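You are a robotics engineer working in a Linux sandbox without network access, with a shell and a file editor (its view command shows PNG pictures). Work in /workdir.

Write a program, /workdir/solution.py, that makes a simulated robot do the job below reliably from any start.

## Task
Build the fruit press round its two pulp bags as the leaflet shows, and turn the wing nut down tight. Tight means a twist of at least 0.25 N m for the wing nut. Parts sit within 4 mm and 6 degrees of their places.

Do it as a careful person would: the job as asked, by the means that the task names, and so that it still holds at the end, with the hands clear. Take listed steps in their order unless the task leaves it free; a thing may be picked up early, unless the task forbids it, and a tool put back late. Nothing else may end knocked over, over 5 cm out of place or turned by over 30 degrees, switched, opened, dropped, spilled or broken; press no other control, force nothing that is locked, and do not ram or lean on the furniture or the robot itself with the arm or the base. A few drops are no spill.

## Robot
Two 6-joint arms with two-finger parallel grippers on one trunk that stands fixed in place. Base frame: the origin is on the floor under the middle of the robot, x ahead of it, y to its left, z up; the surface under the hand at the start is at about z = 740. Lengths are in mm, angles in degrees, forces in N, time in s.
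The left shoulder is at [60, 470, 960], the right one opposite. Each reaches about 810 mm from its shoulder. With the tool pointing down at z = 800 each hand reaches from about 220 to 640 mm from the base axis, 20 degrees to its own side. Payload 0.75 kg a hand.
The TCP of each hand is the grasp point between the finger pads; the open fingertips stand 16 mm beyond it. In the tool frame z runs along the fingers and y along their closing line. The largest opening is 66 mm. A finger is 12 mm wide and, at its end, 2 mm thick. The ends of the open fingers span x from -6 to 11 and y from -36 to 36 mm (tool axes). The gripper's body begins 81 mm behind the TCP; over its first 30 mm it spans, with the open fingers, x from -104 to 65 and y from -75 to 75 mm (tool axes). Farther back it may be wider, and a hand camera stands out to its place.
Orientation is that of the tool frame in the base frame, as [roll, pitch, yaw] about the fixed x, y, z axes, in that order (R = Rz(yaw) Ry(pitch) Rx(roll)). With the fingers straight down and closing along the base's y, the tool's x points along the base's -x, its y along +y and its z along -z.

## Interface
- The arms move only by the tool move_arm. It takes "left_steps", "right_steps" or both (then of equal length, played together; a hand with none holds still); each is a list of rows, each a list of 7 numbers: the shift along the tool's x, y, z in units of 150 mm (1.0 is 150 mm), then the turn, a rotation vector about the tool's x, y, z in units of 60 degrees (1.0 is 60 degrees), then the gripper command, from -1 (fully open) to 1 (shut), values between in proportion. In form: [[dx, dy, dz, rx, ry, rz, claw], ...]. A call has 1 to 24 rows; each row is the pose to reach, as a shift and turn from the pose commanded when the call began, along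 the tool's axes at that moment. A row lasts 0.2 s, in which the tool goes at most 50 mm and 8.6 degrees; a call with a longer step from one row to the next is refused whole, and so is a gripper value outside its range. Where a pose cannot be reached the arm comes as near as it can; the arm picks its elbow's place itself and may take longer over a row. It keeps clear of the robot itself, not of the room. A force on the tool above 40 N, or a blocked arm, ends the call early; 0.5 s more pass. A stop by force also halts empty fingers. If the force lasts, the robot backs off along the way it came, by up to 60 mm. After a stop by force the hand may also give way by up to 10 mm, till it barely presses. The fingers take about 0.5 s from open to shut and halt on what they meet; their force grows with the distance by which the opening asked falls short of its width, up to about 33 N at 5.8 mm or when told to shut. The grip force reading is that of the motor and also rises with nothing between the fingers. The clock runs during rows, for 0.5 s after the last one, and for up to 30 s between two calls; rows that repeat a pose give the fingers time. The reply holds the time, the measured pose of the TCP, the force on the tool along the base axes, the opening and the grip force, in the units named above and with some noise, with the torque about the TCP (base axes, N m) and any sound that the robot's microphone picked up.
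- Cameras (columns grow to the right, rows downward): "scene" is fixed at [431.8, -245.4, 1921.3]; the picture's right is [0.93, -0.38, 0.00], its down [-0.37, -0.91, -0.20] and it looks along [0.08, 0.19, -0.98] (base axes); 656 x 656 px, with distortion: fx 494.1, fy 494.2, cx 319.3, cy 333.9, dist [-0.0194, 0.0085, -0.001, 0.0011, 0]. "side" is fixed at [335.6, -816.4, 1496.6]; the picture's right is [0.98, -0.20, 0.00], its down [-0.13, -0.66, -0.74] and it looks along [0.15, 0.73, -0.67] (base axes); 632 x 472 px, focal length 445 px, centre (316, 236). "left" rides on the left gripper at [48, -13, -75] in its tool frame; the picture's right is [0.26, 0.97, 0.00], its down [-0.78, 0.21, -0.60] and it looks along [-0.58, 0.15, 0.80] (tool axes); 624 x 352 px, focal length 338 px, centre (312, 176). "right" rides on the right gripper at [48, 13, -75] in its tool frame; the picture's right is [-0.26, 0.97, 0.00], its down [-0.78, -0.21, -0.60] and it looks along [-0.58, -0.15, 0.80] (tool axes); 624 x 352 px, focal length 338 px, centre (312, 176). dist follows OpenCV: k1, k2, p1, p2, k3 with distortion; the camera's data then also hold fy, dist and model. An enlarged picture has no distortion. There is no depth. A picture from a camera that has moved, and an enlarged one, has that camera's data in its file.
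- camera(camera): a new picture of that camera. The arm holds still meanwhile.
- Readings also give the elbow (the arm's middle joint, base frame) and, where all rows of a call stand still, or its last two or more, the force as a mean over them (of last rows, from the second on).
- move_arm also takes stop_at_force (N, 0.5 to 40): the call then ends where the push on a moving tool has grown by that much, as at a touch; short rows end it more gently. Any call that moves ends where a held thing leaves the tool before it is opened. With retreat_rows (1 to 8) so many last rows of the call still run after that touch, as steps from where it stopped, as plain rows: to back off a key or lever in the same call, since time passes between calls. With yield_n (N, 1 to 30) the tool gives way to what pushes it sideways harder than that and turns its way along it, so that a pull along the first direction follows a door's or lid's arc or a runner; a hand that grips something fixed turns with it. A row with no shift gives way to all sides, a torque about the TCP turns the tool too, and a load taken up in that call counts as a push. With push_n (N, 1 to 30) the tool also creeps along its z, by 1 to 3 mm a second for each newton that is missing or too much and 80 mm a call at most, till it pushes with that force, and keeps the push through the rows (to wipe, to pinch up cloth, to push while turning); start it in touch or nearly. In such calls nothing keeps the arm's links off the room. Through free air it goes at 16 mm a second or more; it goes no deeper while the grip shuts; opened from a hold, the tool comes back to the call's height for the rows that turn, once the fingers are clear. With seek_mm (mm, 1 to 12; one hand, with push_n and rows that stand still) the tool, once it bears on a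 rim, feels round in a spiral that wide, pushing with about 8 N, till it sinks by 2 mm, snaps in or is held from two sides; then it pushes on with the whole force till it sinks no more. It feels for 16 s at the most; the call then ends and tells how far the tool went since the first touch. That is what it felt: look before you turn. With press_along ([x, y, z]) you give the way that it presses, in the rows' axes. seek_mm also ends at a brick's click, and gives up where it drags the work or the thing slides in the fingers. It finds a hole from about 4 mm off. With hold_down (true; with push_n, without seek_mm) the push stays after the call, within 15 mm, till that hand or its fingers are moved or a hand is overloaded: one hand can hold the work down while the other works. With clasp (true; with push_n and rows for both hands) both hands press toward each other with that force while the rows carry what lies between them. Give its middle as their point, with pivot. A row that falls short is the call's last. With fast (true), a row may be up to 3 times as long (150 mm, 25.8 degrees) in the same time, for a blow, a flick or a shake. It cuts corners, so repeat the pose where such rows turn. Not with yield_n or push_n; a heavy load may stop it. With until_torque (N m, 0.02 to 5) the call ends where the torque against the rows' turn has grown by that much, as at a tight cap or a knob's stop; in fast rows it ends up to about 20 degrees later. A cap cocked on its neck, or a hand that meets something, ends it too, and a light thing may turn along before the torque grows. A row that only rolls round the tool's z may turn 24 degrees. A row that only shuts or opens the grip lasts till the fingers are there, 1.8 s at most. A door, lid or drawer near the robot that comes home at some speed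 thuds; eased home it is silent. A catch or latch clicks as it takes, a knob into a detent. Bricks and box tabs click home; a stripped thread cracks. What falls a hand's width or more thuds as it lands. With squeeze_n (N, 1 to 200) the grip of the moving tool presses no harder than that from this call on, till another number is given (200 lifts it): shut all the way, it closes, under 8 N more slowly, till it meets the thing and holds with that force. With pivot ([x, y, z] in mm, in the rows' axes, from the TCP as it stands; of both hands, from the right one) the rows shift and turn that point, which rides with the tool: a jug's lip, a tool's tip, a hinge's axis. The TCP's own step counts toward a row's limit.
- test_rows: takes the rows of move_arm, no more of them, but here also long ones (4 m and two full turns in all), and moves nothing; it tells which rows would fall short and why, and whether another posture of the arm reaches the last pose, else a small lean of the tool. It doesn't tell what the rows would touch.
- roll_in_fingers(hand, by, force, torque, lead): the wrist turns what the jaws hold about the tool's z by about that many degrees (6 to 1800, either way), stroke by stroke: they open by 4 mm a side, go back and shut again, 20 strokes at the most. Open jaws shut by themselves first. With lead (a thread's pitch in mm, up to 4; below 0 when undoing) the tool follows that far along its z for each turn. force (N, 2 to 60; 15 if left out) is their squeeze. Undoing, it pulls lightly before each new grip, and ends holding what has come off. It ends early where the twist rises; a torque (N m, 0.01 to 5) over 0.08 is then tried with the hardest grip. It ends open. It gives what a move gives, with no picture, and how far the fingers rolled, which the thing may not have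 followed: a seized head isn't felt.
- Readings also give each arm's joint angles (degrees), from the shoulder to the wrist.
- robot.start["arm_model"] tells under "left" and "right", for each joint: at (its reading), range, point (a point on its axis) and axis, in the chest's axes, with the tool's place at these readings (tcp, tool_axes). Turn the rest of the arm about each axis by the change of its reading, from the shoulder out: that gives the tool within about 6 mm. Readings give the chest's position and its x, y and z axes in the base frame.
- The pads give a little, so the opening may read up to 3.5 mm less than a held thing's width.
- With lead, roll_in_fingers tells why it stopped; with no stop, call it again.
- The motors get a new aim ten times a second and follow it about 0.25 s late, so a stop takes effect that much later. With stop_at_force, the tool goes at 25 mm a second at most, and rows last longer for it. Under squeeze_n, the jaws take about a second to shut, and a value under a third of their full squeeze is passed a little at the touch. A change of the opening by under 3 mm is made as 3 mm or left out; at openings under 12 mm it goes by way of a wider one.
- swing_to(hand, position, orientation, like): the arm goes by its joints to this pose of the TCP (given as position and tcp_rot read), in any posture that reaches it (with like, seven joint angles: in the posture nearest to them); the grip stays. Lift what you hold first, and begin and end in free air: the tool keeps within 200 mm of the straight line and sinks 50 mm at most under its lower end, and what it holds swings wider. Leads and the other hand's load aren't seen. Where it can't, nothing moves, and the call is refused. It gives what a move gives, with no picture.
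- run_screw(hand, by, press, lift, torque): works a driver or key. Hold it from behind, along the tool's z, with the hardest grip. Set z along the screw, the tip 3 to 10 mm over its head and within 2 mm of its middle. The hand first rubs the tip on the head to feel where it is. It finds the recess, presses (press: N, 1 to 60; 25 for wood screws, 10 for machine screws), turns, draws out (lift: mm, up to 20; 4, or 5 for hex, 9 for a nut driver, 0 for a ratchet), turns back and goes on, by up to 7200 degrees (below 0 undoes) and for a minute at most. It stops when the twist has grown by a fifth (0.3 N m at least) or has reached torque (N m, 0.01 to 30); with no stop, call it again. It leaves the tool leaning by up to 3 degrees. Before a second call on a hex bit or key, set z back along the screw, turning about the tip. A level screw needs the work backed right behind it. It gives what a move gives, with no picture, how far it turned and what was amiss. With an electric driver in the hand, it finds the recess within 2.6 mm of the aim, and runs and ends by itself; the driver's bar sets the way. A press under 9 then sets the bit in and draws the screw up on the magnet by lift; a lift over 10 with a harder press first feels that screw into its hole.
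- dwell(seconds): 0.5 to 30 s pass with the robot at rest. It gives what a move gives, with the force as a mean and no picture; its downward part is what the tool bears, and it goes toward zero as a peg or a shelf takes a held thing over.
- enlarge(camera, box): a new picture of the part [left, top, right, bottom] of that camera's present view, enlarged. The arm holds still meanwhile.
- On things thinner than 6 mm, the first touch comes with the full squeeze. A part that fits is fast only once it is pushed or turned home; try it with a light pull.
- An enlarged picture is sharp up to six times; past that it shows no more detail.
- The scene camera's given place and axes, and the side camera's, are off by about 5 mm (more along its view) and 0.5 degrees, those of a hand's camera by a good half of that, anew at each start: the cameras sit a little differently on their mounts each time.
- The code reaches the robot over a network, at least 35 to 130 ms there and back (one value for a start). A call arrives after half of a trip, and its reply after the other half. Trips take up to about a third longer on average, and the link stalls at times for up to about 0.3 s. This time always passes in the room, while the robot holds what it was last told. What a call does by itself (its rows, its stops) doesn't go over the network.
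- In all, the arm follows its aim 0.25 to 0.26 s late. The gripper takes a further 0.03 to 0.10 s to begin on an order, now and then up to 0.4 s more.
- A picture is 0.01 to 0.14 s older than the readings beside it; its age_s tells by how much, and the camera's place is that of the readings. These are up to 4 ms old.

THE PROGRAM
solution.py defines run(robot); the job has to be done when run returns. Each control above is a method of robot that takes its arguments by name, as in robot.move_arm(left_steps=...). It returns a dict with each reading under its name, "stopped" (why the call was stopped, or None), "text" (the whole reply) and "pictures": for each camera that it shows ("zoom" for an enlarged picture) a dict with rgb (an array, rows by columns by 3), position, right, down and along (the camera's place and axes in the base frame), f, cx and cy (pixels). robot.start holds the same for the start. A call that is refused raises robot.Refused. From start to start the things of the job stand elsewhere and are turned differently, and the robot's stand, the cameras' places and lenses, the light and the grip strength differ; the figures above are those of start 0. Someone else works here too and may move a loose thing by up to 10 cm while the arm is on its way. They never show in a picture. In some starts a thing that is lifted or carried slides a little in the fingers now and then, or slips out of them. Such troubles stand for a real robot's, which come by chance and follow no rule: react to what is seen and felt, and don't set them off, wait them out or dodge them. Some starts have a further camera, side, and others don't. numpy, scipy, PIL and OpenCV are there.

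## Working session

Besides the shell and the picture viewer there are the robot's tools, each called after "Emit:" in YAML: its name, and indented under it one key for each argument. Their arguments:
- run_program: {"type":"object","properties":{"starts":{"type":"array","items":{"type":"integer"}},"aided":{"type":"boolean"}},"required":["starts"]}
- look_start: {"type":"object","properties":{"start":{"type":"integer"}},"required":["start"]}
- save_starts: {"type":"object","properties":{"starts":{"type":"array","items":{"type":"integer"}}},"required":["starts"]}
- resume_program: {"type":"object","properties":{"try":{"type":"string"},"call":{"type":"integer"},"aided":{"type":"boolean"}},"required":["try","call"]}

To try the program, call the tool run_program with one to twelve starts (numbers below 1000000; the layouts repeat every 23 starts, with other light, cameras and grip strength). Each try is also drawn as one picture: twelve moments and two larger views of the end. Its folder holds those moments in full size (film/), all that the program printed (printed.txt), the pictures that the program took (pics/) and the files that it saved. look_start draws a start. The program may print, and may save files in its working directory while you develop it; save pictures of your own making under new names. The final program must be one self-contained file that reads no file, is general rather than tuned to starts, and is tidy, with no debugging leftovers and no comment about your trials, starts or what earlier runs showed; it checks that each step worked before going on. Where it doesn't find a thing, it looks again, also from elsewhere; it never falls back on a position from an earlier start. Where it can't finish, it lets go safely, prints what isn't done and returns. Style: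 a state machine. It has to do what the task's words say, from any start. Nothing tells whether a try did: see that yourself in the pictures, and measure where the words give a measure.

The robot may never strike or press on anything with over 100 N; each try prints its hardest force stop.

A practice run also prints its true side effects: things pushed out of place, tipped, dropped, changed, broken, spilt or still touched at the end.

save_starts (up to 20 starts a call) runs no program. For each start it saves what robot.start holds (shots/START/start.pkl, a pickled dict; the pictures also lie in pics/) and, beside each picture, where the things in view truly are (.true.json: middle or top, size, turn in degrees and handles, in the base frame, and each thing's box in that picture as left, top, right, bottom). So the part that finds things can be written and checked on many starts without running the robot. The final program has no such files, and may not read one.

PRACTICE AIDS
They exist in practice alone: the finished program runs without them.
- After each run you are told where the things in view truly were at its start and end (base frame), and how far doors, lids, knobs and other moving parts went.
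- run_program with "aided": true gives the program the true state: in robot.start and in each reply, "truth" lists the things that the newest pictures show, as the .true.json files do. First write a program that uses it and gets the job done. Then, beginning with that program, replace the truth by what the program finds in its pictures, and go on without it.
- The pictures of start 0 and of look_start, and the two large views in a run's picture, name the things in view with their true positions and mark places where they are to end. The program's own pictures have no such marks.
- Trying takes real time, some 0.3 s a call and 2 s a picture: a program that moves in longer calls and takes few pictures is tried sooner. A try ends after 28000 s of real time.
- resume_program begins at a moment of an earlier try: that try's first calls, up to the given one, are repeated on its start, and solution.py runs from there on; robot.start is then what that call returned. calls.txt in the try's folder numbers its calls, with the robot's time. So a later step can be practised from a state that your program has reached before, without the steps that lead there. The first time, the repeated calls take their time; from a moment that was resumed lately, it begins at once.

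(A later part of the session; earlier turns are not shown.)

```bash
cd /workdir; cat src/45_arm.py src/35_finder.py src/20_kit.py
```

```text
# ---------------------------------------------------------------- driving an arm

def read_pose(reply, hand):
    return pose(Rotation.from_euler("xyz", reply[f"{hand}_tcp_rot"], degrees=True).as_matrix(), reply[f"{hand}_position"])


class Slack:
    """How far the soft joints come to rest from their aim: they sag under weight and stick within a band.

    A Kalman filter for each joint follows an offset and the width of that band.
    """
    SAG = np.array([0, 0.135, 0.11, 0.2, 0.1, 0.2])
    SOFTNESS = np.degrees(1 / np.array([65, 120, 150, 20, 60, 15]))
    NOISE = np.array([0.07, 0.14, 0.22, 0.14, 0.2, 0.25])
    DRIFT = np.array([0.0003, 0.002, 0.002, 0.001, 0.001, 0.001])

    def __init__(self, hand):
        self.hand, self.weight = hand, 0.0
        self.state = np.column_stack([np.zeros(6), [0.12, 0.85, 0.35, 0.33, 0.33, 0.2]])
        self.covariance = np.array([spread([sigma, sigma]) for sigma in self.NOISE])

    def carry(self, weight):
        self.covariance[:, 0, 0] += (self.SOFTNESS * [0, 2, 1, 0.3, 0.5, 0.1] * (weight - self.weight)) ** 2
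        self.weight = weight

    def forget(self):
        self.covariance[:, 0, 0] += (3 * self.NOISE) ** 2

    def ways(self, change):
        return np.clip(change / self.NOISE, -1, 1)

    def lag(self, q, change):
        """Reading minus aim, at the end of a change of the joints."""
        own = gravity(self.hand, q)
        sag = self.SAG * own + self.SOFTNESS * (gravity(self.hand, q, self.weight) - own)
        return sag + self.state[:, 0] - self.state[:, 1] * self.ways(change)

    def strain(self, q, force):
        """How far beyond the readings q the joints have to aim to exert a force (base frame)."""
        return self.SOFTNESS * np.degrees((force[..., None, :] @ jacobian(self.hand, q)[..., :3, :])[..., 0, :]) / 1000

    def learn(self, aim, q, change, travel):
        self.covariance[:, 0, 0] += np.minimum(self.DRIFT * travel, self.NOISE) ** 2 + (0.25 * self.NOISE) ** 2
        row = np.column_stack([np.ones(6), -self.ways(change)])
        gain = (self.covariance @ row[..., None])[..., 0]
        variance = (gain * row).sum(1) + self.NOISE ** 2
        moved = np.abs(change) > self.NOISE
        self.state += gain * (moved * (q - aim - self.lag(q, change)) / variance)[:, None]
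        self.covariance -= gain[:, :, None] * gain[:, None] * (moved / variance)[:, None, None]


class Arm:
    """One arm with its gripper and camera. What it holds is load, a Part whose pose is in the tool frame."""

    def __init__(self, robot, hand):
        self.robot, self.hand = robot, hand
        self.aim = read_pose(robot.start, hand)
        self.calibration = Calibration(hand, inv(self.aim) @ camera_pose(robot.start["pictures"][hand]))
        self.slack, self.claw, self.load, self.width, self.push = Slack(hand), -1.0, None, 0.0, 0 * Z
        self.sample = View.of(robot.start["pictures"][hand], np.eye(4))
        self.read(robot.start)

    def read(self, reply):
        rough = np.delete(reply[f"{self.hand}_joint angles"], 2)
        self.q = joints_near(self.hand, rough, read_pose(reply, self.hand))
        self.opening = reply[f"{self.hand}_opening"]

    @property
    def tool(self):
        return self.calibration.tool(self.q)

    @property
    def shoulder(self):
        return self.calibration.frames(self.q)[0][:3, 3]

    @property
    def parked(self):
        return np.abs(joints_near(self.hand, self.q, self.aim) - PARKED).max() < 5

    @property
    def held(self):
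        """The load where it is in the world."""
        return Part(self.load.kind, self.tool @ self.load.pose)

    def hold(self, load):
        self.load = load
        self.slack.carry(load.kind.weight if load else 0.0)

    def solids(self, q=None, opening=None):
        """The arm's bodies, without its load."""
        frames = self.calibration.frames(self.q if q is None else q)
        hand = finger_solids(self.opening if opening is None else opening) + HAND_SOLID
        return hand.at(frames[6]) + FOREARM_SOLID.at(frames[2]) + UPPER_ARM_SOLID.at(frames[1])

    def room(self, q, obstacles, most=30.0):
        """How far the hand, its load and the forearm are from the obstacles at the readings q."""
        frames = self.calibration.frames(q)
        points = [hand_points(frames[6], self.opening), apply(frames[2], FOREARM_BALLS[:, :3])]
        radii = [HAND_BALLS[:, 3], FOREARM_BALLS[:, 3]]
        if self.load:
            points.append(apply(frames[6] @ self.load.pose, self.load.kind.dots))
            radii.append(np.zeros(len(self.load.kind.dots)))
        return obstacles.gap(np.concatenate(points, -2), np.concatenate(radii), most).min(-1)

    def joints(self, T, near):
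        """The readings for a tool pose, in the wrist posture of the readings near."""
        both = self.calibration.joints(T)
        apart = np.nan_to_num(np.abs(both - near).max(-1), nan=np.inf)
        if apart.min() > 90:
            raise OutOfReach(f"a pose is out of the {self.hand} arm's reach")
        return both[apart.argmin()]

    def follow(self, tools, near):
        """The readings for a row of tool poses, beginning near the readings given."""
        return list(itertools.accumulate(tools, lambda q, T: self.joints(T, q), initial=near))[1:]

    def swing(self, *stops):
        """Goes through the readings stops by the joints. Tool poses alone would not bend the wrist over to its other side."""
        aims = [joints_near(self.hand, self.q, self.aim)]
        for before, q in zip([self.q, *stops], stops):
            aim, last = q - self.slack.lag(q, q - before), aims[-1]
            if last[4] * aim[4] < 0:
                parts = (last[4] - np.sign(last[4]) * np.array([14, -14])) / (last[4] - aim[4])
                near, far = last + np.outer(parts.clip(0, 1), aim - last)
                self.play(forward(self.hand, np.vstack([aims, self.leg(last, near)])[1:]))
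                if not self.aim_joints(far):
                    self.play(forward(self.hand, self.leg(near, far)))
                aims = [far]
            aims += [*self.leg(aims[-1], aim), aim]
        self.play(forward(self.hand, np.array(aims[1:])))
        if (np.abs(self.q - stops[-1]) > [25, 12, 12, 12, 12, 25]).any():
            self.aim_afresh(self.q)
            raise Trouble(f"the {self.hand} arm did not get where it was sent")

    def leg(self, start, end):
        """Joint angles from start to end, in steps that a row can make; an outstretched arm goes more slowly."""
        q = np.linspace(start, end, 41)
        way = forward(self.hand, q)
        shifts, turns = np.linalg.norm(twist(inv(way[:-1]) @ way[1:]).reshape(-1, 2, 3), axis=2).T
        rows = np.maximum(shifts / np.interp(q[1:, 2], (40, 70), (18, 46)), turns / 8).clip(np.abs(q[1] - q[0]).max() / 12)
        rows = np.append(0, rows.cumsum())
        parts = np.interp(np.linspace(0, rows[-1], int(rows[-1]) + 2)[1:], rows, np.linspace(0, 1, 41))
        return start + np.outer(parts, end - start)

    def aim_joints(self, q):
        """Aims the joints at q outright, whereas rows tell only changes of the tool's pose; False if it is refused."""
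        T = forward(self.hand, q)
        try:
            reply = self.robot.swing_to(hand=self.hand, position=T[:3, 3].tolist(), like=np.insert(q, 2, 0).tolist(),
                                        orientation=Rotation.from_matrix(T[:3, :3]).as_euler("xyz", degrees=True).tolist())
        except self.robot.Refused:
            return False
        self.conclude(reply, T)
        return True

    def aim_afresh(self, q):
        """Makes sure that the robot aims where it is thought to, with the arm at the readings q."""
        self.slack.forget()
        self.aim_joints(q - self.slack.SAG * gravity(self.hand, q))

    def conclude(self, reply, aim):
        """Takes in the reply to a move; after a stop the arm aims at where it is."""
        self.read(reply)
        self.aim = forward(self.hand, self.q) if reply["stopped"] else aim
        if reply["stopped"]:
            raise Stopped(f"the {self.hand} arm stopped: {reply['stopped']}")

    def play(self, aims, **options):
        """Sends the tool through aims (base frame), one for each row."""
        rows = int(max(np.linalg.norm(twist(inv(self.aim) @ aims[0]).reshape(2, 3), axis=1) / [48, 8.3])) + 1
        aims = np.vstack([between(self.aim, aims[0], np.arange(1, rows + 1) / rows), aims[1:]])
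        for some in np.split(aims, range(24, len(aims), 24)):
            steps = np.c_[twist(inv(self.aim) @ some) / [150, 150, 150, 60, 60, 60], np.full(len(some), self.claw)]
            self.conclude(self.robot.move_arm(**{f"{self.hand}_steps": steps.tolist()}, **options), some[-1])

    def glide(self, *tools, pace=14.0, spin=4.0, free=True, forces=None, **options):
        """Moves the tool on straight lines through world poses, by up to pace mm and spin degrees a row.
        Free: it touches nothing. forces: what it is to exert at each of the poses."""
        path, changes, pushes, here = [self.q], [], [self.push], self.tool
        for T, force in zip(tools, np.broadcast_to(0.0 if forces is None else forces, (len(tools), 3))):
            step, first = twist(inv(here) @ T), len(path) - 1
            count = int((np.linalg.norm([step[:3], step[3:], force - pushes[-1]], axis=1) / [pace, spin, 2.5]).max()) + 1
            pushes += list(np.linspace(pushes[-1], force, count + 1)[1:])
            for stop in between(here, T, np.arange(1, count + 1) / count):
                path.append(self.joints(stop, path[-1]))
                changes.append(path[-1] - path[max(first, len(path) - 1 - int(20 / pace + 1))])
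            here = T
        q = np.array(path[1:])
        aims = q - self.slack.lag(q, np.array(changes)) + self.slack.strain(q, pushes[1:] @ self.calibration.base[:3, :3])
        self.push = 0 * Z
        self.play(forward(self.hand, np.vstack([aims, aims[-1]])), **options)
        self.push = pushes[-1]
        if free and forces is None:
            self.slack.learn(aims[-1], self.q, changes[-1], np.abs(path[-1] - path[0]).sum())

    def miss(self, T, point):
        """Where a point (tool frame) is, from where it would be with the tool at T."""
        return (self.tool - T)[:3] @ np.append(point, 1)

    def settle(self, T, point, tolerance, tries=4, height=0.4):
        """Aims at T again until a point (tool frame) is near enough; height tells how much its height counts."""
        for _ in range(tries):
            if np.linalg.norm(self.miss(T, point) * [1, 1, height]) < tolerance:
                break
            self.glide(T)

    def lower(self, T, point):
        """Lowers the tool to T, pushing a little where it stays high; tells whether a point (tool frame) got there."""
        push = 0.0
        for _ in range(3):
            self.glide(shift(-push * Z) @ T, pace=7, free=False)
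            miss = self.miss(T, point)
            if not 2.5 < miss[2] < 9:
                break
            push += min(miss[2], 5)
        return miss[2] < 3.5 and np.hypot(*miss[:2]) < 7

    def set_jaws(self, opening):
        claw, aims = float(np.clip(1 - 2 * opening / FULL_OPENING, -1, 1)), np.array([self.aim] * 2)
        if claw != self.claw or abs(opening - self.opening) > 3:
            self.claw = claw
            try:
                self.play(aims, squeeze_n=200)
            except Stopped:
                self.play(aims)

    def sight(self, tool, opening, part, cover):
        """How many stretches of a part's edges the camera would see with the tool at a pose."""
        self.sample.T, self.sample.cover = tool @ self.calibration.mount, finger_solids(opening).grown(2).at(tool)
        return self.sample.shown(part.edges, cover + part.core).sum()

    def picture(self, cover=Solids()):
        """A view from the hand's camera, placed by the calibration."""
        picture = self.robot.camera(camera=self.hand)["pictures"][self.hand]
        self.q = joints_near(self.hand, self.q, camera_pose(picture) @ inv(self.calibration.given_mount))
        view = View.of(picture, np.eye(4))
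        view.q, view.opening, view.others = self.q, self.opening, cover
        return self.place(view)

    def place(self, view):
        """Gives one of this arm's views the pose that the calibration expects."""
        view.T, view.doubt = self.calibration.expect(view.q)
        view.cover = finger_solids(view.opening).grown(2).at(self.calibration.tool(view.q)) + view.others
        return view

    def calibrate(self, view, built, cover=Solids()):
        """Learns from the fixed things in one of this arm's views; tells whether it showed them clearly."""
        fit = locate_camera(self.place(view), built, cover)
        if fit:
            self.calibration.learn(view.q, view.T, fit.information)
            view.cover = finger_solids(view.opening).grown(2).at(view.T @ inv(self.calibration.mount)) + view.others
        return fit is not None


# ---------------------------------------------------------------- finding the parts

def on_bench(points):
    return (points[..., 0] > -262) & (points[..., 0] < 300) & (np.abs(points[..., 1]) < 560)


def grounded(part):
    """The part resting on the ground, if it seems to float just above it."""
    points = apply(part.pose, part.kind.dots)
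    gap = (points[:, 2] - np.where(MAT_COLUMN.distance(points) < -5, MAT, TABLE)).min()
    return Part(part.kind, shift(-gap * (0 < gap < 5) * Z) @ part.pose, part.quality)


def fit_part(kind, T, views, cover, sigmas=(3, 3, 3, 5, 5, 4), coarse=(4, 3, 2), count=200):
    views = [view for view in views if view.inside(view.project(T[:3, 3]), -60)]
    fit = Fit(kind.edges, T, views, shift(T[:3, 3]), spread(sigmas), cover, kind.core)
    return fit.solve(coarse, count=count, keep=2)


def tinted(part, views, cover):
    """The share of a part's faces that show its colour."""
    points, normals = apply(part.pose, part.kind.points), part.kind.normals @ part.pose[:3, :3].T
    cover, matches = cover + part.solids.grown(-1), [[False]]
    for view in views:
        good = ((unit(view.eye - points) * normals).sum(1) > 0.3) & view.inside(view.project(points))
        good[good] = ~(view.cover + cover).hide(points[good], view.eye)
        matches.append(part.kind.matches(view, points[good]))
    return np.concatenate(matches).mean()


class Finder:
    """Explains the edges in an overhead view and some close views by parts, one after the other."""
    SURE, LIKELY = 0.58, 0.46

    def __init__(self, top, views, built):
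        self.top, self.views, self.parts = top, [top, *views], []
        self.solids, self.doubtful = Solids(), []
        self.claimed = [np.zeros(view.size[::-1], np.uint8) for view in self.views]
        self.claim(BENCH_EDGES + OTHER_EDGES, bodies(built))
        for part in built:
            self.accept(part)

    def claim(self, edges, cover):
        for view, mask in zip(self.views, self.claimed):
            shown = edges[view.shown(edges, (RACK_SOLID + cover).grown(-1))]
            ends = view.project(shown.points[:, None] + shown.halves[:, None] * [[1], [-1]])
            cv2.polylines(mask, ends.round().astype(np.int32), False, 1, 3)

    def accept(self, part):
        self.parts.append(part)
        self.solids += part.solids
        self.claim(part.edges, self.solids)

    def lacking(self, kind):
        return kind.count - sum(part.kind is kind for part in self.parts)

    def oddness(self, kind, poses):
        """By how many mm a part would sink into the ground, float, or lean out over what it rests on."""
        points = apply(poses, kind.outline)
        gaps = (BENCH + self.solids).distance(points, 30)
        lowest = np.maximum(gaps.min(-1, keepdims=True), 0)
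        reach = np.where((gaps < lowest + 6)[..., None], (points - poses[..., None, :3, 3]) @ AROUND[::2].T, -60).max(-2)
        return (np.maximum(-GROUND.distance(points, 0).min(-1) - 1, 0) + 0.5 * np.maximum(lowest[..., 0] - 1, 0)
                + 0.7 * np.maximum(-reach.min(-1) - 4, 0))

    def guesses(self, kind, most):
        """Likely poses of a kind of part among the edges that nothing explains yet, the best first."""
        views = [view.without(mask) for view, mask in zip(self.views, self.claimed)]
        top, random = views[0], np.random.default_rng(most)
        edges = kind.edges[random.permutation(len(kind.edges))[:70]]
        results = []
        for order, rest in enumerate(kind.rests):
            alike = (angle_between(kind.twins[:, :3, :3] @ rest[2, :3], rest[2, :3]) < 1).sum()
            poses = turn(Z, np.arange(0, 360 / alike, 7.5)) @ rest
            if rest[2, 3] > MAT + 55:
                found = top.scan(kind.edges, poses, 300, level=1, tile=64)
                scatter, heights, tries = [2, 2, 0, 1.5, 1.5, 9], [0, -12], 4 * most
            else:
                found = top.scan(kind.edges, poses, 300)
                scatter, heights, tries = [1.5, 1.5, 0, 7, 7, 3], [0, -12, 0, -5, 10, -12, -3, 24, 5, 16], most
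            plausible = (T for T in found[on_bench(found[:, :3, 3])]
                         if kind.matches(top, apply(T, kind.points[::6])).mean() > 0.3
                         and self.solids.hide(apply(T, kind.points[::6]), top.eye).mean() < 0.7)
            for T in itertools.islice(plausible, tries):
                ray = (top.eye - T[:3, 3]) / (top.eye - T[:3, 3])[2]
                change = random.normal(size=(120, 6)) * scatter * (random.random((120, 6)) < 0.45)
                change[:10] = 0
                change[:, :3] += np.outer(np.resize(heights, 120), ray)
                trials = shift(T[:3, 3]) @ motion(change) @ pose(T[:3, :3])
                support, count = np.sum([view.rate(edges, trials, 3, True) for view in views
                                         if view is top or view.sees(T[:3, 3], self.parts[0].solids)], axis=0)
                score = support / (count + 15) - 0.012 * self.oddness(kind, trials) - 0.01 * order
                results.append((score.max(), trials[score.argmax()]))
        return [T for _, T in sorted(results, key=lambda result: -result[0])]

    def judge(self, part):
        """How well a part explains edges that nothing else does; zero if it cannot be there."""
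        cover = RACK_SOLID + self.solids
        if ((GROUND + self.solids).distance(part.points, 0).clip(-6, -2).mean() < -2.25
                or (RACK_SOLID.distance(part.points, 0) < -3).mean() > 0.3 or tinted(part, self.views, cover) < 0.55):
            return 0.0
        edges, support, count = part.edges, 0.0, 5.0 + len(self.views) / 1.5
        for view, mask in zip(self.views, self.claimed):
            shown = edges[view.shown(edges, cover + part.core)]
            if len(shown):
                u, v = view.project(shown.points).round().astype(int).T
                weight = 1 - 0.9 * mask[v, u]
                support, count = support + weight @ view.probe(shown, 0.7)[2], count + weight.sum()
        return support / count / part.kind.contrast - 0.01 * self.oddness(part.kind, part.pose)

    def consider(self, kind, T, *scope):
        """Fits a part from a rough pose, and accepts it or keeps it in mind."""
        part = Part(kind, fit_part(kind, T, self.views, RACK_SOLID + self.solids, *scope).pose)
        part.quality = self.judge(part)
        (self.accept if part.quality > self.SURE else self.doubtful.append)(part)
        return part.quality > self.SURE

    def seek(self, kind, most, patience):
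        for T in self.guesses(kind, most):
            if not self.lacking(kind) or patience <= 0:
                break
            if self.solids.grown(3).hide(apply(T, kind.points[::4]), self.top.eye).mean() < 0.75:
                patience -= not self.consider(kind, T)

    def find(self, hints):
        """All the loose parts that show. Hints are parts as they lay before; those that the close views
        do not show are taken to lie there still."""
        first = len(self.parts)
        for part in sorted(hints, key=lambda part: -part.quality):
            if self.lacking(part.kind):
                if part.quality and sum(view.sees(part.middle, bodies(self.parts[:first])) for view in self.views[1:]) < 2:
                    self.accept(part)
                else:
                    self.consider(part.kind, part.pose, (1.5, 1.5, 1, 1.5, 1.5, 2))
        for most, kind in itertools.product((6, 12, 24), KINDS):
            if self.lacking(kind):
                self.seek(kind, most + 2 * self.lacking(kind), most // 2 + self.lacking(kind))
                for part in sorted(self.doubtful, key=lambda part: (part.kind is not kind, -part.quality))[:3]:
                    if part.kind is kind and self.lacking(kind) and most > 6:
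                        self.doubtful.remove(part)
                        self.consider(kind, part.pose, (7, 7, 7, 11, 11, 9), (7, 5, 3, 2), 720)
        while self.doubtful:
            for part in self.doubtful:
                part.quality = self.judge(part) if self.lacking(part.kind) else 0
            self.doubtful = sorted((part for part in self.doubtful if part.quality > self.LIKELY),
                                   key=lambda part: part.quality)
            if self.doubtful:
                self.accept(self.doubtful.pop())
        return [grounded(part) for part in self.parts[first:]]


# ---------------------------------------------------------------- the bench

TABLE, MAT, RACK, FLOOR, SPINDLE_TOP = 740.0, 752.0, 776.0, 818.0, 982.0
MAT_OUTLINE = oblong(330, 860) + [-50, 0]
SOCKETS = [oblong(39.4, 19.2) + [38.2 + x, 258.2 + y] for x in (-33, 33) for y in range(-92, 93, 46)]

GROUND = Solids.box((-255, 600), (-590, 590), (TABLE - 40, TABLE)) + Solids.prism(MAT_OUTLINE, TABLE - 10, MAT)
MAT_COLUMN = Solids.prism(MAT_OUTLINE, 0, 2000)
RACK_SOLID = Solids.union(Solids.prism(outline, MAT - 10, RACK) for outline in SOCKETS)
BENCH = GROUND + RACK_SOLID
BENCH_EDGES = Edges.union([Edges.wall(MAT_OUTLINE, 0, MAT, "top", 16),
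                           *(Edges.wall(outline, 0, RACK, "top", 14) for outline in SOCKETS)])
OTHER_EDGES = Edges.union([Edges.wall(oblong(900, 1180) + [195, 0], 0, TABLE, "top", 30),
                           Edges.wall(MAT_OUTLINE, TABLE, MAT, "foot", 16),
                           *(Edges.wall(outline, MAT, RACK, "foot sides", 14) for outline in SOCKETS),
                           *(Edges.wall(oblong(31.4, 11.4)[::-1] + outline.mean(0), 0, RACK, "top", 14)
                             for outline in SOCKETS)])
# The counter beside the table and the leaflet's stand, with room for what lies on them.
FURNITURE = Solids.box((-300, 600), (-900, -600), (700, 830)) + Solids.box((370, 600), (-320, 320), (700, 1050))
```

```bash
cd /workdir; cat devlog.py; echo ------; cat rs.py; echo ------; cat tmp/t1.py; echo ------; cat tmp/p4.py; echo -----; cat tools_sub.py
```

```text
# ======================================================================== development only
import pickle, time, os, traceback, sys
np.set_printoptions(precision=1, suppress=True, linewidth=250)
class D: move={}; cap=1e9; log=None; pics=0; time=0; calls=0; servo=[]; n=0; fits=[]; robot=None; states={}; real={}
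def LOG(*a):
    if D.log is None: D.log=open('log.txt','w',buffering=1)
    print(f'{D.time:.0f}s c{D.calls} u{time.process_time():.0f}',*a,file=D.log)
class Spy:
    def __init__(s,r): s.r=r; s.start=r.start; s.Refused=r.Refused
    def __getattr__(s,name):
        f=getattr(s.r,name)
        def g(**k):
            if D.time>D.cap: raise Enough()
            t0=time.time()
            try: r=f(**k)
            except s.Refused as e: LOG('REFUSED',name,e); raise
            if name=='swing_to': LOG('  swing_to',np.round(k['like']),r[k['hand']+'_joint angles'])
            D.calls+=1; D.real[name]=D.real.get(name,0)+time.time()-t0; D.time=r.get('time',D.time); D.reply=r
            if name in('camera','enlarge'):
                D.pics+=1
                for p in r['pictures'].values(): p['index']=D.pics
            else: D.move=r
            for w in ('short','reach','itself','near as','cannot','could not'):
                if name in('move_arm','swing_to') and w in r.get('text','') and not r.get('stopped'): LOG('TEXT',r['text'][max(0,r['text'].index(w)-80):r['text'].index(w)+120].replace('\n',' ')); break
            if r.get('stopped'): LOG('STOPPED',name,r['stopped'],[(r.get(h+'_moment'),r.get(h+'_contact_force')) for h in HANDS])
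            return r
        return g
def wrap(owner,name,after=None,before=None):
    f=owner[name] if isinstance(owner,dict) else getattr(owner,name)
    def g(*a,**k):
        b=before(*a,**k) if before else None
        r=f(*a,**k)
        try:
            if after: after(r,b,*a,**k)
        except Exception: LOG('LOGGING',traceback.format_exc()[-300:])
        return r
    if isinstance(owner,dict): owner[name]=g
    else: setattr(owner,name,g)
_of=View.of.__func__
def _of2(cls,picture,*a,**k):
    v=_of(cls,picture,*a,**k); v.index=picture.get('index'); return v
View.of=classmethod(_of2)
def tile(view,part,guess,cover,size=300):
    d=np.linalg.norm(part.middle-view.eye); radius=np.linalg.norm(part.kind.corners,axis=1).max()+18
    k=max(size/(2*radius*view.focal/d),size/view.size[0]); c=np.clip(view.project(part.middle),np.minimum(size/2/k,view.size/2),np.maximum(view.size-size/2/k,view.size/2))
    M=np.array([[k,0,size/2-k*c[0]],[0,k,size/2-k*c[1]]])
    im=cv2.warpAffine((255*(np.clip(view.image[...,::-1]-12,0,255)/255)**.75).astype(np.uint8),M,(size,size))
    e=part.kind.edges.at(part.pose); L=D.cell.built[0].edges
    for e,col,cv in ((e,(0,255,0),cover+part.kind.core.at(part.pose)),(L,(255,128,0),cover.grown(-1)+part.solids)):
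        e=e[view.shown(e,cv)]
        for a,b in zip(view.project(e.points-.4*e.halves),view.project(e.points+.4*e.halves)):
            cv2.line(im,tuple(((M@[*a,1])*16).astype(int).tolist()),tuple(((M@[*b,1])*16).astype(int).tolist()),col,1,cv2.LINE_AA,4)
    cv2.putText(im,f'{D.n}/{getattr(view,"index","")} q{part.quality:.2f}',(3,14),0,.45,(255,255,255),1)
    return im
def _measured(r,b,cell,part,views,frame,sigmas,wide,cover,others=()):
    D.cell=cell; D.n+=1; who=sys._getframe(2).f_code.co_name
    LOG(f'  fit{D.n} {who} {part.kind.name} q{r.quality:.2f} views',[getattr(v,'index',None) for v in views],'d',twist(inv(frame)@r.pose@inv(part.pose)@frame),'at',r.middle)
    os.makedirs('fits',exist_ok=True)
    if views: cv2.imwrite(f'fits/{D.n:03d}.jpg',np.hstack([tile(v,r,part,cover) for v in views]),[1,88])
    D.fits.append(dict(n=D.n,who=who,kind=part.kind.name,guess=part.pose,pose=r.pose,q=r.quality,frame=frame,sigmas=sigmas,wide=wide,cover=(cover.planes.astype(np.float32),cover.corners.astype(np.float32)) if who!='close_in' else None,built=[(p.kind.name,p.pose) for p in cell.built],
        views=[dict(index=getattr(v,'index',None),T=v.T,doubt=v.doubt,q=getattr(v,'q',None),opening=getattr(v,'opening',None),cover=(v.cover.planes.astype(np.float32),v.cover.corners.astype(np.float32))) for v in views],arms=[(a.q,a.opening,a.tool) for a in cell.arms]))
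wrap(Cell,'measure',_measured)
_refine=locate_camera
def _located(r,T0,view,*a):
    LOG(f'    cam {getattr(view,"index","top")}',*((f'q{r.quality:.2f} n{r.count}',r.d[:3],r.d[3:].round(2).tolist()) if r else ['none']))
wrap(globals(),'locate_camera',_located)
def _zoomed(r,T0,cell,*a):
    if np.abs(T0-cell.press).max()>1e-6: LOG('    PRESS MOVED to',twist(cell.press)[[0,1,5]])
wrap(Cell,'press_zoom',_zoomed,lambda cell,*a:cell.press.copy())
_solve=Fit.solve
def _solve2(f,*a,**k):
    r=_solve(f,*a,**k)
    if f.edges is BASE.edges: LOG(f'    pan q{f.quality:.2f} n{f.count}',f.d[[0,1,5]])
    return r
Fit.solve=_solve2
def _glided(r,q0,arm,*tools,**k):
    want=arm.joints(tools[-1],arm.q); aim=joints_near(arm.hand,arm.q,arm.aim)
    D.servo.append(dict(hand=arm.hand,q0=q0,want=want,aim=aim,q=arm.q,weight=arm.slack.weight,kind=arm.load and arm.load.kind.name,free=k.get('free',True),legs=len(tools),time=D.time,state=arm.slack.state.copy(),force=D.move[arm.hand+'_contact_force'],op='glide'))
    foot=PAD if not arm.load else apply(arm.load.pose,arm.load.kind.corners)[np.argsort(apply(arm.held.pose,arm.load.kind.corners)[:,2])[:len(arm.load.kind.corners)//2]].mean(0)
    LOG(f'  glide {arm.hand[0]}{"" if k.get("free",True) else "*"} {np.linalg.norm(arm.tool[:3,3]-arm.calibration.tool(q0)[:3,3]):.0f}mm miss',arm.miss(tools[-1],foot),'F',np.round(D.move[arm.hand+'_contact_force']),*(['M',D.move[arm.hand+'_moment']] if 'until_torque' in k else []),f'open {arm.opening}')
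wrap(Arm,'glide',_glided,lambda arm,*a,**k:arm.q.copy())
def _swung(r,q0,arm,*stops):
    q=stops[-1]
    D.servo.append(dict(hand=arm.hand,q0=q0,want=q,aim=joints_near(arm.hand,arm.q,arm.aim),q=arm.q,weight=arm.slack.weight,kind=arm.load and arm.load.kind.name,free=True,time=D.time,op='swing'))
    LOG(f'  swing {arm.hand[0]}',q.round().astype(int),len(stops),'err',arm.q-q)
wrap(Arm,'swing',_swung,lambda arm,*a:arm.q.copy())
wrap(Arm,'set_jaws',lambda r,b,arm,o,*a,**k:LOG(f'  jaws {arm.hand[0]} {o:.0f} -> {arm.opening} force',D.move.get(arm.hand+'_finger_force')))
def _surveyed(r,b,cell,*a):
    LOG('survey',' '.join(f'{p.kind.name[:3]}{p.middle.round().astype(int).tolist()}q{p.quality*100:.0f}'.replace(', ',',') for p in cell.loose))
    for a in cell.arms: LOG('cal',a.hand,a.calibration.values[6:12],a.calibration.values[16:])
wrap(Cell,'survey',_surveyed)
def _finder(r,b,f,top,views,parts):
    D.finder=f
wrap(Finder,'__init__',_finder)
def _top(r,b,cell,*a):
    f=D.finder; im=(255*(np.clip(f.top.image[...,::-1]-12,0,255)/255)**.8).astype(np.uint8)
    for p in f.parts:
        e=p.kind.edges.at(p.pose); e=e[f.top.shown(e,p.kind.core.at(p.pose))]
        cv2.polylines(im,f.top.project(e.points[:,None]+e.halves[:,None]*[[.5],[-.5]]).round().astype(np.int32),False,(0,255,0),1)
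    cv2.imwrite(f'survey{D.pics}.jpg',cv2.rotate(im,cv2.ROTATE_90_COUNTERCLOCKWISE))
    pickle.dump(dict(scene=cell.scene,pics=D.pics,built=[(p.kind.name,p.pose) for p in cell.built],loose=[(p.kind.name,p.pose,p.quality) for p in cell.loose],views=[dict(index=v.index,T=v.T,doubt=v.doubt,cover=(v.cover.planes,v.cover.corners)) for v in f.views[1:]]),open(f'survey{D.pics}.pkl','wb')); D.finder=None
wrap(Cell,'survey',_top)
wrap(globals(),'look_at_nut',lambda r,b,cell,t:LOG(f'NUT asked {t:.0f} went {r:.0f} z {cell.built[-1].middle[2]:.2f} yaw {azimuth(cell.built[-1].pose[:,0]):.0f} gap {thread_left(cell):.2f}'))
wrap(globals(),'plan_twisting',lambda r,b,*a:LOG('TWIST',r[0].hand,'dir',r[1][:3,2],'x',r[1][:3,0],'q',r[2].q[0].round(),'angle',r[3]))
wrap(globals(),'plan_cranking',lambda r,b,*a:LOG('CRANK',r[0].hand,r[1],r[2].round()))
wrap(globals(),'twist_nut',lambda r,b,*a:LOG('TWISTED hand %.0f nut %.0f resisted %s'%r))
def _seated(r,T0,arm,T):
    who=sys._getframe(2).f_code.co_name
    if who=='examine': LOG('  EXAMINED moved',twist(shift(-PAD)@arm.load.pose@inv(T0)@shift(PAD)),'pad',apply(inv(arm.load.pose),PAD[None])[0])
wrap(globals(),'seat',_seated,lambda arm,T:arm.load.pose.copy())
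def _examined(r,b,cell,arm):
    D.n+=1; os.makedirs('fits',exist_ok=True); cv2.imwrite(f'fits/{D.n:03d}.jpg',np.hstack([tile(v,arm.held,arm.held,Solids()) for v in D.lv[-4:]]),[1,88]); LOG(f'  fit{D.n} examine')
D.lv=[]
wrap(globals(),'load_views',lambda r,b,*a:setattr(D,'lv',D.lv[-2:]+r))
wrap(globals(),'examine',_examined)
wrap(globals(),'standing_out',lambda r,b,*a:LOG('  STANDING OUT',azimuth(np.array(r[:3])).round()))
wrap(globals(),'inspect',lambda r,b,cell,part:LOG('  MISFIT',r.kind.name,np.round(misfit(r,part.pose),2).tolist(),twist(shift(-part.middle)@r.pose@pose(part.pose[:3,:3].T))))
class Enough(BaseException): pass
def describe(p):
    if isinstance(p,tuple): return 'pass '+describe(p[1])
    if isinstance(p,Nudge): return f'nudge {"TIP " if p.tips else "top " if p.touch[2]<-3 else "side "}{p.part.kind.name}{p.part.middle.round()} {p.arm.hand} tip{apply(p.tool,FINGERTIP[None])[0].round()} dir{p.tool[:3,2].round(2).tolist()} stroke{p.stroke.round()} to{p.outcome[:3,3].round()} score {p.score:.1f}'
    if isinstance(p,Taking): return f'take {p.part.kind.name}{p.part.middle.round()} {p.arm.hand} w{p.width:.0f} pad{apply(p.grasp,PAD[None])[0].round()} dir{p.tool[:3,2].round(2).tolist()} q{p.q.round()} way{p.way.shifts[1].round()} then {p.taker and p.taker.hand} score {p.score:.1f} skew {np.linalg.norm(twist(inv(p.grasp)@p.approach)[3:]):.0f}'
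    if isinstance(p,Putting): return f'put {p.goal[:3,3].round()} drop {p.drop} q{p.way_in.q[0].round()} in{p.way_in.shifts.round().tolist()} back{p.way_back.shifts[1].round()} score {p.score:.1f}'
    return str(p)
def snapshot(b):
    c=b.cell; P=lambda ps:[(p.kind.name,p.pose,p.quality) for p in ps]
    return dict(calls=D.calls,left=len(b.jobs),loose=P(c.loose),built=P(c.built),scene=c.scene,close_up=c.close_up,whole={k:(v[:,:,:0] if k=='rgb' else v) for k,v in c.robot.start['pictures']['scene'].items()},
        arms=[dict(aim=a.aim,q=a.q,claw=a.claw,opening=a.opening,width=a.width,cal=dict(a.calibration.__dict__),slack={k:np.copy(v) for k,v in a.slack.__dict__.items() if k!='hand'},load=a.load and P([a.load])[0]) for a in c.arms])
for _s in State:
    if _s is not State.END:
        def _before(b,_s=_s):
            D.cell=b.cell; LOG(_s.name,b.jobs and b.job.kind.name,describe(b.plan) if _s.name in('PICK','HAND_OVER','PUT','NUDGE','ADJUST') else '')
            if b.cell.scene is not None: D.states[D.calls,_s.name]=snapshot(b)
        def _state(b,f=getattr(Builder,_s.name.lower()),before=_before):
            try: before(b)
            except Exception: LOG('LOGGING',traceback.format_exc()[-300:])
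            try: return f(b)
            except Trouble as e:
                if 'sent' in str(e) or 'reach' in str(e): LOG('  q',[a.q.round() for a in b.cell.arms],[f.name for f in traceback.extract_tb(e.__traceback__)])
                raise
            except Exception: LOG(traceback.format_exc()); raise
        setattr(Builder,_s.name.lower(),_state)
_print=print
def print(*a,**k):
    _print(*a,**k)
    if 'file' not in k: LOG('PRINT',*a)
def main(builder): builder.run()
def resume_from(robot): return None
def run(robot):
    try:
        spy=Spy(robot); src=resume_from(robot)
        if src:
            folder,call=src[:2]; folder='/workdir/runs/'+folder; D.time=robot.start.get('time',0)
            spy.start=pickle.load(open(folder+'/start.pkl' if os.path.exists(folder+'/start.pkl') else '/workdir/shots/%s/start.pkl'%folder.split('start')[1],'rb'))
        pickle.dump({k:v for k,v in spy.start.items() if k!='truth'},open('start.pkl','wb'))
        b=Builder(spy)
        if src:
            S=pickle.load(open(folder+'/states.pkl','rb')); key=[k for k in S if k[0]==call][-1]; restore(b,S[key]); b.jobs=b.jobs[len(b.jobs)-S[key]['left']:]; D.calls=call; D.state=State[key[1]]; b.jobs and b.rate_grasps()
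        main(b)
    except Enough: _print('cut off'); LOG('cut off')
    except Exception: LOG(traceback.format_exc()); _print(traceback.format_exc()[-600:])
    finally:
        pickle.dump(dict(servo=D.servo,fits=D.fits),open('data.pkl','wb')); pickle.dump(D.states,open('states.pkl','wb'))
        _print(f'time {D.time:.0f} calls {D.calls} pics {D.pics} cpu {time.process_time():.0f}'); LOG({k:round(v) for k,v in D.real.items()})
KIND={k.name:k for k in KINDS+(BASE,)}
def restore(b,s):
    c=b.cell; P=lambda ps:[Part(KIND[n],np.array(T),q) for n,T,q in ps]
    c.loose,c.built,c.scene=P(s['loose']),P(s['built']),s['scene']; c.close_up=s['close_up']; c.stands=RACK_SOLID+FURNITURE+TRUNK.at(s['arms'][0]['cal']['base'])
    for a,t in zip(c.arms,s['arms']):
        a.aim,a.q,a.claw,a.opening,a.width=t['aim'],t['q'],t['claw'],t['opening'],t['width']; a.calibration.__dict__.update(t['cal']); a.slack.__dict__.update(t['slack']); a.slack.weight=float(a.slack.weight)
        a.load=t['load'] and P([t['load']])[0]
------
"""load a state of a run: b=state(run,start,call)"""
import sys,os,pickle,time,numpy as np,warnings; warnings.simplefilter('ignore')
os.makedirs('/workdir/tmp/rs',exist_ok=True); os.chdir('/workdir/tmp/rs')
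exec(compile(open('/workdir/lib.py').read()+open('/workdir/devlog.py').read(),'sol.py','exec'),globals())
print=_print
def state(run,start,call,name=None):
    f=f'/workdir/runs/{run:03d}_start{start}'
    class R:
        class Refused(Exception): pass
    r=R(); r.start=pickle.load(open(f+'/start.pkl','rb')); b=Builder(r); S=pickle.load(open(f+'/states.pkl','rb'))
    key=[k for k in S if k[0]<=call and name in (None,k[1])][-1]; restore(b,S[key]); b.jobs=list(LEAFLET[len(LEAFLET)-S[key]['left']:]); b.key=key
    return b
def show(b):
    g=Grasps.of(b.job.kind); b.rate_grasps()
    for a,v in b.values.items():
        print(a.hand,np.isfinite(v).sum(),'of',len(v),' | '.join(f'{v[i]:.1f} w{g.widths[i]:.0f} pad{apply(g.poses[0,i],PAD[None])[0].round()} dir{g.poses[0,i,:3,2].round(1)} x{g.poses[0,i,:3,0].round(1)}'.replace(' -0.',' 0').replace('. ',' ').replace('  ',' ') for i in ranked(v,60)[::12]))
import glob,json
def picture(run,start,index):
    fs=[f for f in sorted(glob.glob(f'/workdir/runs/{run:03d}_start{start}/pics/*.png'),key=lambda f:int(f.split('/')[-1].split('_')[0])) if not f.split('/')[-1].startswith('000')]
    p=json.load(open(fs[index-1][:-4]+'.json')); p['rgb']=cv2.imread(fs[index-1])[...,::-1]; p['index']=index; return p
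def fit_of(run,start,n):
    f=[f for f in pickle.load(open(f'/workdir/runs/{run:03d}_start{start}/data.pkl','rb'))['fits'] if f['n']==n][0]; views=[]
    for v in f['views']:
        w=View.of(picture(run,start,v['index']),v['T'],Solids(*[a.astype(float) for a in v['cover']])); w.doubt=v['doubt']; views.append(w)
    return f,views,[Part(KIND[k],T) for k,T in f['built']]
------
import sys; sys.path.insert(0,'/workdir/tmp')
from p4 import *
def go(l):
    out=''; arms,loose,stands=setup(l); built=[Part(BASE,np.eye(4))]+[Part(j.kind,j.goals[0]) for j in LEAFLET[:12]]
    loose=[p for p in loose if p.kind not in (STAVE,SLEEVE,HOOP)]
    sur=lambda but:stands+bodies(p for p in loose+built if p is not but); job=LEAFLET[12]; V={a:job.values(a,sur(None)) for a in arms}
    for p in [p for p in loose if fallen(p)]:
        out+=f'{l} {p.kind.name}{p.middle.round()} ax{p.pose[:3,2].round(1)} up{p.pose[2,0]:.1f}'; t=time.process_time()
        for i in range(5):
            tk=plan_taking(arms,[p],job,V,sur,[])
            if tk: out+=f' -> take {tk.score:.0f}'; break
            n=plan_nudging(arms,[p],job,V,sur,[])
            if not n: out+=' NONE'; break
            out+=f'\n   {"TIP" if n.tips else "top" if n.touch[2]<-3 else "side"} {n.arm.hand[0]} tip{apply(n.tool,FINGERTIP[None])[0].round()} dir{n.tool[:3,2].round(1)} x{n.tool[2,0]:.1f} q{n.q.round()} stroke{n.stroke.round()} to {n.outcome[:3,3].round()} ax{n.outcome[:3,2].round(1)} sc {n.score:.1f}'; p.pose=n.outcome
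        out+=f' {time.process_time()-t:.0f}s\n'
    return out.replace('  ',' ').replace('. ',' ').replace('.]',']')
if __name__=='__main__':
    from multiprocessing import Pool
    for o in Pool(2).imap(go,list(map(int,sys.argv[1:])) or range(23)): print(o,end='')
------
import sys; sys.path.insert(0,'/workdir/tmp')
from p1 import *
import lib, collections
def case(l,f):
    arms,_,stands=setup(l); _,nb,loose,i=f; loose=[Part(K[n],T) for n,T in loose]; built=[Part(BASE,np.eye(4))]+[Part(j.kind,j.goals[0]) for j in LEAFLET[:nb-1]]
    return arms,loose,loose[i],LEAFLET[nb-1],(lambda but:stands+bodies(p for p in loose+built if p is not but))
def diag(l):
    out=''
    for f in pickle.load(open(f'/workdir/tmp/fails{l}.pkl','rb')):
        arms,loose,p,job,sur=case(l,f); ob=sur(p); c=collections.Counter()
        for a in arms:
            if np.linalg.norm(p.middle-a.shoulder)>830: continue
            for st in SQUARE+ASKEW:
                s,tools,sq,op,q=pick_options(a,p,ob,*st); c['opts']+=np.isfinite(s).sum()
                for i in ranked(s,3):
                    t=Taking(a,p,inv(p.pose)@tools[i],sq[i],op[i],Grasps.of(p.kind).widths[i],q[i],0)
                    c['noway' if not way_out(a,t.tool,t.q,t.opening,ob+p.solids,backward(t.tool)) else 'nosight' if not t.find_way(ob) else 'nolift' if not way_out(a,t.tool,t.q,t.width,ob,[Z],Part(p.kind,inv(t.approach))) else 'ok']+=1
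        out+=f'{l} {p.kind.name}{p.middle.round()} {dict(c)}\n'.replace('np.int64','')
    return out
if __name__=='__main__':
    from multiprocessing import Pool
    for o in Pool(2).imap(diag,list(map(int,sys.argv[1:])) or range(23)): print(o,end='')
-----
def sub(p,a,b,n=1):
    p=p if '/' in p or p.endswith('.py') else __import__('glob').glob(f'/workdir/src/{p}*.py')[0]
    s=open(p).read(); assert s.count(a)>=1,(p,a); open(p,'w').write(s.replace(a,b) if n==0 else s.replace(a,b,n))
def swap(p,start,end,new):
    """replace from the text start up to (not including) the text end"""
    p=p if '/' in p or p.endswith('.py') else __import__('glob').glob(f'/workdir/src/{p}*.py')[0]
    s=open(p).read(); i=s.index(start); j=s.index(end,i+1) if end else len(s); open(p,'w').write(s[:i]+new+s[j:])
```

```bash
cd /workdir; cat mock.py; echo -----; sed -n 1,110p src/40_arm_model.py
```

```text
"""Kinematic mock: perfect arms, no pictures. usage: ./py mock.py layouts..."""
import sys, os, pickle, time, traceback, numpy as np, dev
import warnings; warnings.simplefilter('ignore')
def one(l):
    os.makedirs(f'/workdir/tmp/mock{l}',exist_ok=True); os.chdir(f'/workdir/tmp/mock{l}')
    G={'__name__':'sol'}; exec(compile(open('/workdir/lib.py').read()+open('/workdir/devlog.py').read(),'sol.py','exec'),G)
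    class S: pass
    s=S(); s.__dict__=G; K={k.name:k for k in s.KINDS}
    o=pickle.load(open('/workdir/tmp/data.pkl','rb'))[l]
    class Robot:
        class Refused(Exception): pass
        def __init__(r):
            r.start=dev.start(l); r.t=0; r.q={h:np.delete(r.start[h+'_joint angles'],2).astype(float) for h in s.HANDS}; r.open={h:66. for h in s.HANDS}; r.b=None; r.gripped={}
        def reply(r):
            d=dict(time=r.t,stopped=None,text='')
            for h in s.HANDS:
                T=s.forward(h,r.q[h]); d.update({h+'_position':T[:3,3],h+'_tcp_rot':s.Rotation.from_matrix(T[:3,:3]).as_euler('xyz',degrees=True),h+'_joint angles':np.insert(r.q[h],2,0),h+'_opening':r.open[h],h+'_contact_force':[0,0,0],h+'_moment':[0,0,0],h+'_finger_force':0})
            return d
        def swing_to(r,hand,position,orientation,like): r.q[hand]=np.delete(like,2); r.t+=2.5; return r.reply()
        def dwell(r,seconds): r.t+=seconds; return r.reply()
        def move_arm(r,**k):
            for h in s.HANDS:
                if h+'_steps' in k:
                    rows=np.array(k[h+'_steps']); T=s.forward(h,r.q[h]); prev=T; assert len(rows)<=24
                    for row in rows:
                        N=T@s.motion(row[:6]*[150,150,150,60,60,60]); d=s.twist(s.inv(prev)@N); prev=N
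                        if np.linalg.norm(d[:3])>50 or np.linalg.norm(d[3:])>8.6: raise r.Refused(f'step {d}')
                        r.q[h]=s.joints_near(h,r.q[h],N)
                    r.open[h]=max(33*(1-rows[-1,6]),r.gripped.get(h,0)); r.t+=.5+.2*len(rows)
            return r.reply()
        def camera(r,camera):
            a=[a for a in r.b.cell.arms if a.hand==camera][0]; T=s.forward(camera,r.q[camera])@a.calibration.given_mount
            return dict(pictures={camera:dict(rgb=np.zeros((352,624,3),np.uint8),position=T[:3,3],right=T[:3,0],down=T[:3,1],along=T[:3,2],f=338,cx=312,cy=176)})
        def enlarge(r,camera,box): return dict(pictures=dict(zoom=dict(rgb=np.zeros((64,64,3),np.uint8),f=338,cx=32,cy=32)))
    r=Robot(); b=r.b=s.Builder(s.Spy(r)); c=b.cell
    def find_press():
        for a in c.arms: a.swing(s.PARKED); a.calibration.base=o['hands'][a.hand][2].base
        c.scene=o['scene']; c.stands=s.RACK_SOLID+s.FURNITURE+s.TRUNK.at(a.calibration.base)
    def survey(*a):
        for a in c.arms: c.park(a)
        if not c.loose and len(c.built)==1:
            c.loose=[s.Part(K[n],T,q) for n,T,q in pickle.load(open(f'/workdir/tmp/parts{l}.pkl','rb')) if q>.5]
            for p in c.loose: p.pose=s.shift(max(0,-s.GROUND.distance(p.points,5).min()-1)*s.Z)@p.pose
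    c.press_zoom=lambda *a:c.zoom(890*s.Z,140); c.find_press,c.survey=find_press,survey; c.measure=lambda part,*a,**k:s.Part(part.kind,part.pose,.8); G['locate_camera']=lambda *a:None
    s.Slack.strain=lambda self,q,f:0*q; s.Slack.lag=lambda self,q,ch:0*q; s.Slack.learn=lambda *a:None
    take=G['take']
    def take2(cell,taking,*a):
        r.gripped[taking.arm.hand]=taking.width; return take(cell,taking,*a)
    G['take']=take2
    rec=b.recover; skipped=[]
    look=G['look_at_nut']
    def look2(cell,t):
        n=cell.built[-1]; t=min(t,(n.middle[2]-s.SEAT)*200); n.pose=s.shift(-t/200*s.Z)@n.pose; return look(cell,t)
    G['look_at_nut']=look2
    tw=G['twist_nut']
    def tw2(cell,*a):
        r.gripped.update(left=0,right=0); sj=s.Arm.set_jaws
        def jaws(a,o): r.gripped[a.hand]=34*(o==0); sj(a,o)
        s.Arm.set_jaws=jaws
        try: return tw(cell,*a)
        finally: s.Arm.set_jaws=sj
    G['twist_nut']=tw2
    def recover():
        if not b.jobs: return s.State.FINISH
        skipped.append(b.job.kind.name); b.setbacks=0
        for a in c.arms: a.hold(None); r.q[a.hand]=s.PARKED.copy(); a.read(r.reply()); a.aim=s.forward(a.hand,a.q)
        c.built.append(s.Part(b.job.kind,b.job.goals[0])); b.jobs.pop(0); return s.State.CHOOSE if b.jobs else s.State.FINISH
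    b.recover=recover
    hold=s.Arm.hold
    def hold2(a,load):
        if not load: r.gripped.pop(a.hand,None)
        hold(a,load)
    s.Arm.hold=hold2; out=[]; G['_print']=lambda *a,**k:print(*a,**k) if 'file' in k else out.append(' '.join(map(str,a)))
    t=time.process_time()
    try: b.run()
    except Exception: out.append(traceback.format_exc()[-900:])
    return f'{l}: sim {r.t:.0f}s pics {s.D.pics} calls {s.D.calls} cpu {time.process_time()-t:.0f} | '+' | '.join(out)
if __name__=='__main__':
    from multiprocessing import Pool
    for o in Pool(2).imap(one,list(map(int,sys.argv[1:])) or range(23)): print(o,flush=True)
-----


# ---------------------------------------------------------------- the arms' geometry

HANDS = ("left", "right")
SIDE = {"left": 1, "right": -1}
OTHER = {"left": "right", "right": "left"}
OFFSET, UPPER_ARM, FOREARM, HAND = 59.55, 300.0, 300.0, 199.75
LOWEST = np.array([-175, -103, 21, -177, -103, -177.0])
HIGHEST = np.array([175, 70, 177, 177, 125, 177.0])
PARKED = np.array([0, -45, 117, 0, 105, 0.0])
FULL_OPENING = 66.0
TRUNK = Solids.union([Solids.box((-250, 212), (-620, 620), (700, 866)),
                      *(Solids.prism(circle(100, 8) + (60, y), 830, 1010) for y in (-470, 470))])


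def links(hand, q):
    """The frames of the six joints and of the tool, in the robot's base frame."""
    side = SIDE[hand]
    T = shift((60, 470 * side, 960))
    frames = []
    for joint, (step, axis) in enumerate((((0, 0, 0), -side * Z), ((0, 0, 0), Y), ((OFFSET, 0, UPPER_ARM), Y),
                                          ((0, 0, 0), -side * X), ((FOREARM, 0, 0), Y), ((0, 0, 0), -side * X))):
        T = T @ pose(rot(np.multiply.outer(q[..., joint] - 90 * (joint == 2), axis)), step)
        frames.append(T)
    return frames + [T @ pose(rot(90 * Y), HAND * X)]


def forward(hand, q):
    return links(hand, q)[-1]


def outreach(q):
    """How far the wrist is from the first joint's axis, near which tool poses no longer fix the posture."""
    upper, fore = np.radians(q[..., 1]), np.radians(q[..., 1] + q[..., 2])
    return OFFSET * np.cos(upper) + UPPER_ARM * np.sin(upper) + FOREARM * np.sin(fore)


def axes(hand, frames):
    """The direction and a point of each joint's axis."""
    signs = (-SIDE[hand], 1, 1, -SIDE[hand], 1, -SIDE[hand])
    return (np.stack([s * T[..., :3, c] for T, s, c in zip(frames, signs, (2, 1, 1, 0, 1, 0))], -2),
            np.stack([T[..., :3, 3] for T in frames[:6]], -2))


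def jacobian(hand, q):
    """Shift of the TCP and turn of the tool for one degree of each joint, along the base axes."""
    frames = links(hand, q)
    axis, point = axes(hand, frames)
    lever = np.radians(np.cross(axis, frames[-1][..., None, :3, 3] - point))
    return np.concatenate([lever, axis], -1).swapaxes(-1, -2)


def gravity(hand, q, load=0.0):
    """The torque (N m) of the links' weight and of a load (kg) at the TCP about each joint."""
    frames = links(hand, q)
    axis, point = axes(hand, frames)
    torque = np.zeros(q.shape)
    for joint, mass, place in ((1, 0.79, (21, 0, 226)), (3, 0.73, (187, 0, 0)), (5, 0.96, (103, 0, 18)),
                               (5, load, (HAND, 0, 0))):
        lever = apply(frames[joint], np.array([place], float)) - point
        moment = lever[..., 0] * axis[..., 1] - lever[..., 1] * axis[..., 0]
        torque[..., :joint + 1] += 9.81e-3 * mass * moment[..., :joint + 1]
    return torque


def inverse(hand, T):
    """Both wrist postures (second last axis) for tool poses in the base frame; NaN beyond reach."""
    side = -SIDE[hand]
    wrist = T[..., :3, 3] - HAND * T[..., :3, 2] - (60, -470 * side, 960)
    span, upper = np.linalg.norm(wrist, axis=-1), np.hypot(OFFSET, UPPER_ARM)
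    crook = np.arctan2(OFFSET, UPPER_ARM)
    waist = np.arctan2(wrist[..., 1], wrist[..., 0])
    with np.errstate(invalid="ignore"):
        shoulder = (np.arccos(wrist[..., 2] / span) - crook
                    - np.arccos((upper ** 2 + span ** 2 - FOREARM ** 2) / (2 * upper * span)))
        elbow = np.pi + crook - np.arccos((upper ** 2 + FOREARM ** 2 - span ** 2) / (2 * upper * FOREARM))
    forearm = (rot(np.multiply.outer(np.degrees(waist), Z))
               @ rot(np.multiply.outer(np.degrees(shoulder + elbow) - 90, Y)))
    M = forearm.swapaxes(-1, -2) @ T[..., :3, :3] @ rot(-90 * Y)
    return np.degrees(np.stack([np.stack([
        side * waist, shoulder, elbow, side * np.arctan2(flip * M[..., 1, 0], -flip * M[..., 2, 0]),
        flip * np.arccos(np.clip(M[..., 0, 0], -1, 1)), side * np.arctan2(flip * M[..., 0, 1], flip * M[..., 0, 2]),
    ], -1) for flip in (1, -1)], -2))


def joints_near(hand, q, T):
    """The joint angles close to q that give the tool pose T (base frame)."""
    for _ in range(3):
        now, J = forward(hand, q), jacobian(hand, q)
        error = np.append(T[:3, 3] - now[:3, 3], twist(T @ inv(now))[3:])
        q = q + np.linalg.solve(J.T @ J + 0.002 * np.eye(6), J.T @ error)
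    return q


class Calibration:
    """Where an arm truly is for its joint readings, learnt from the poses that its camera finds.

    The unknowns are the pose of the arm's base, an offset of each joint, how far the joints
    bend under weight, and the camera's seat on the hand.
    """
    SIGMAS = np.array([11, 11, 4, 0.5, 0.5, 0.9, 0.6, 0.6, 0.8, 3.5, 2.2, 4.5, 0.02, 0.03, 0.1, 0.1,
                       3, 3, 3, 0.35, 0.35, 0.35])
    SCATTER = spread([0.35] * 3 + [0.08] * 3)

    def __init__(self, hand, mount):
        self.hand, self.base, self.given_mount = hand, np.eye(4), mount
        self.values = np.zeros(len(self.SIGMAS))
        self.covariance = spread(self.SIGMAS)
        self.sightings = []
```

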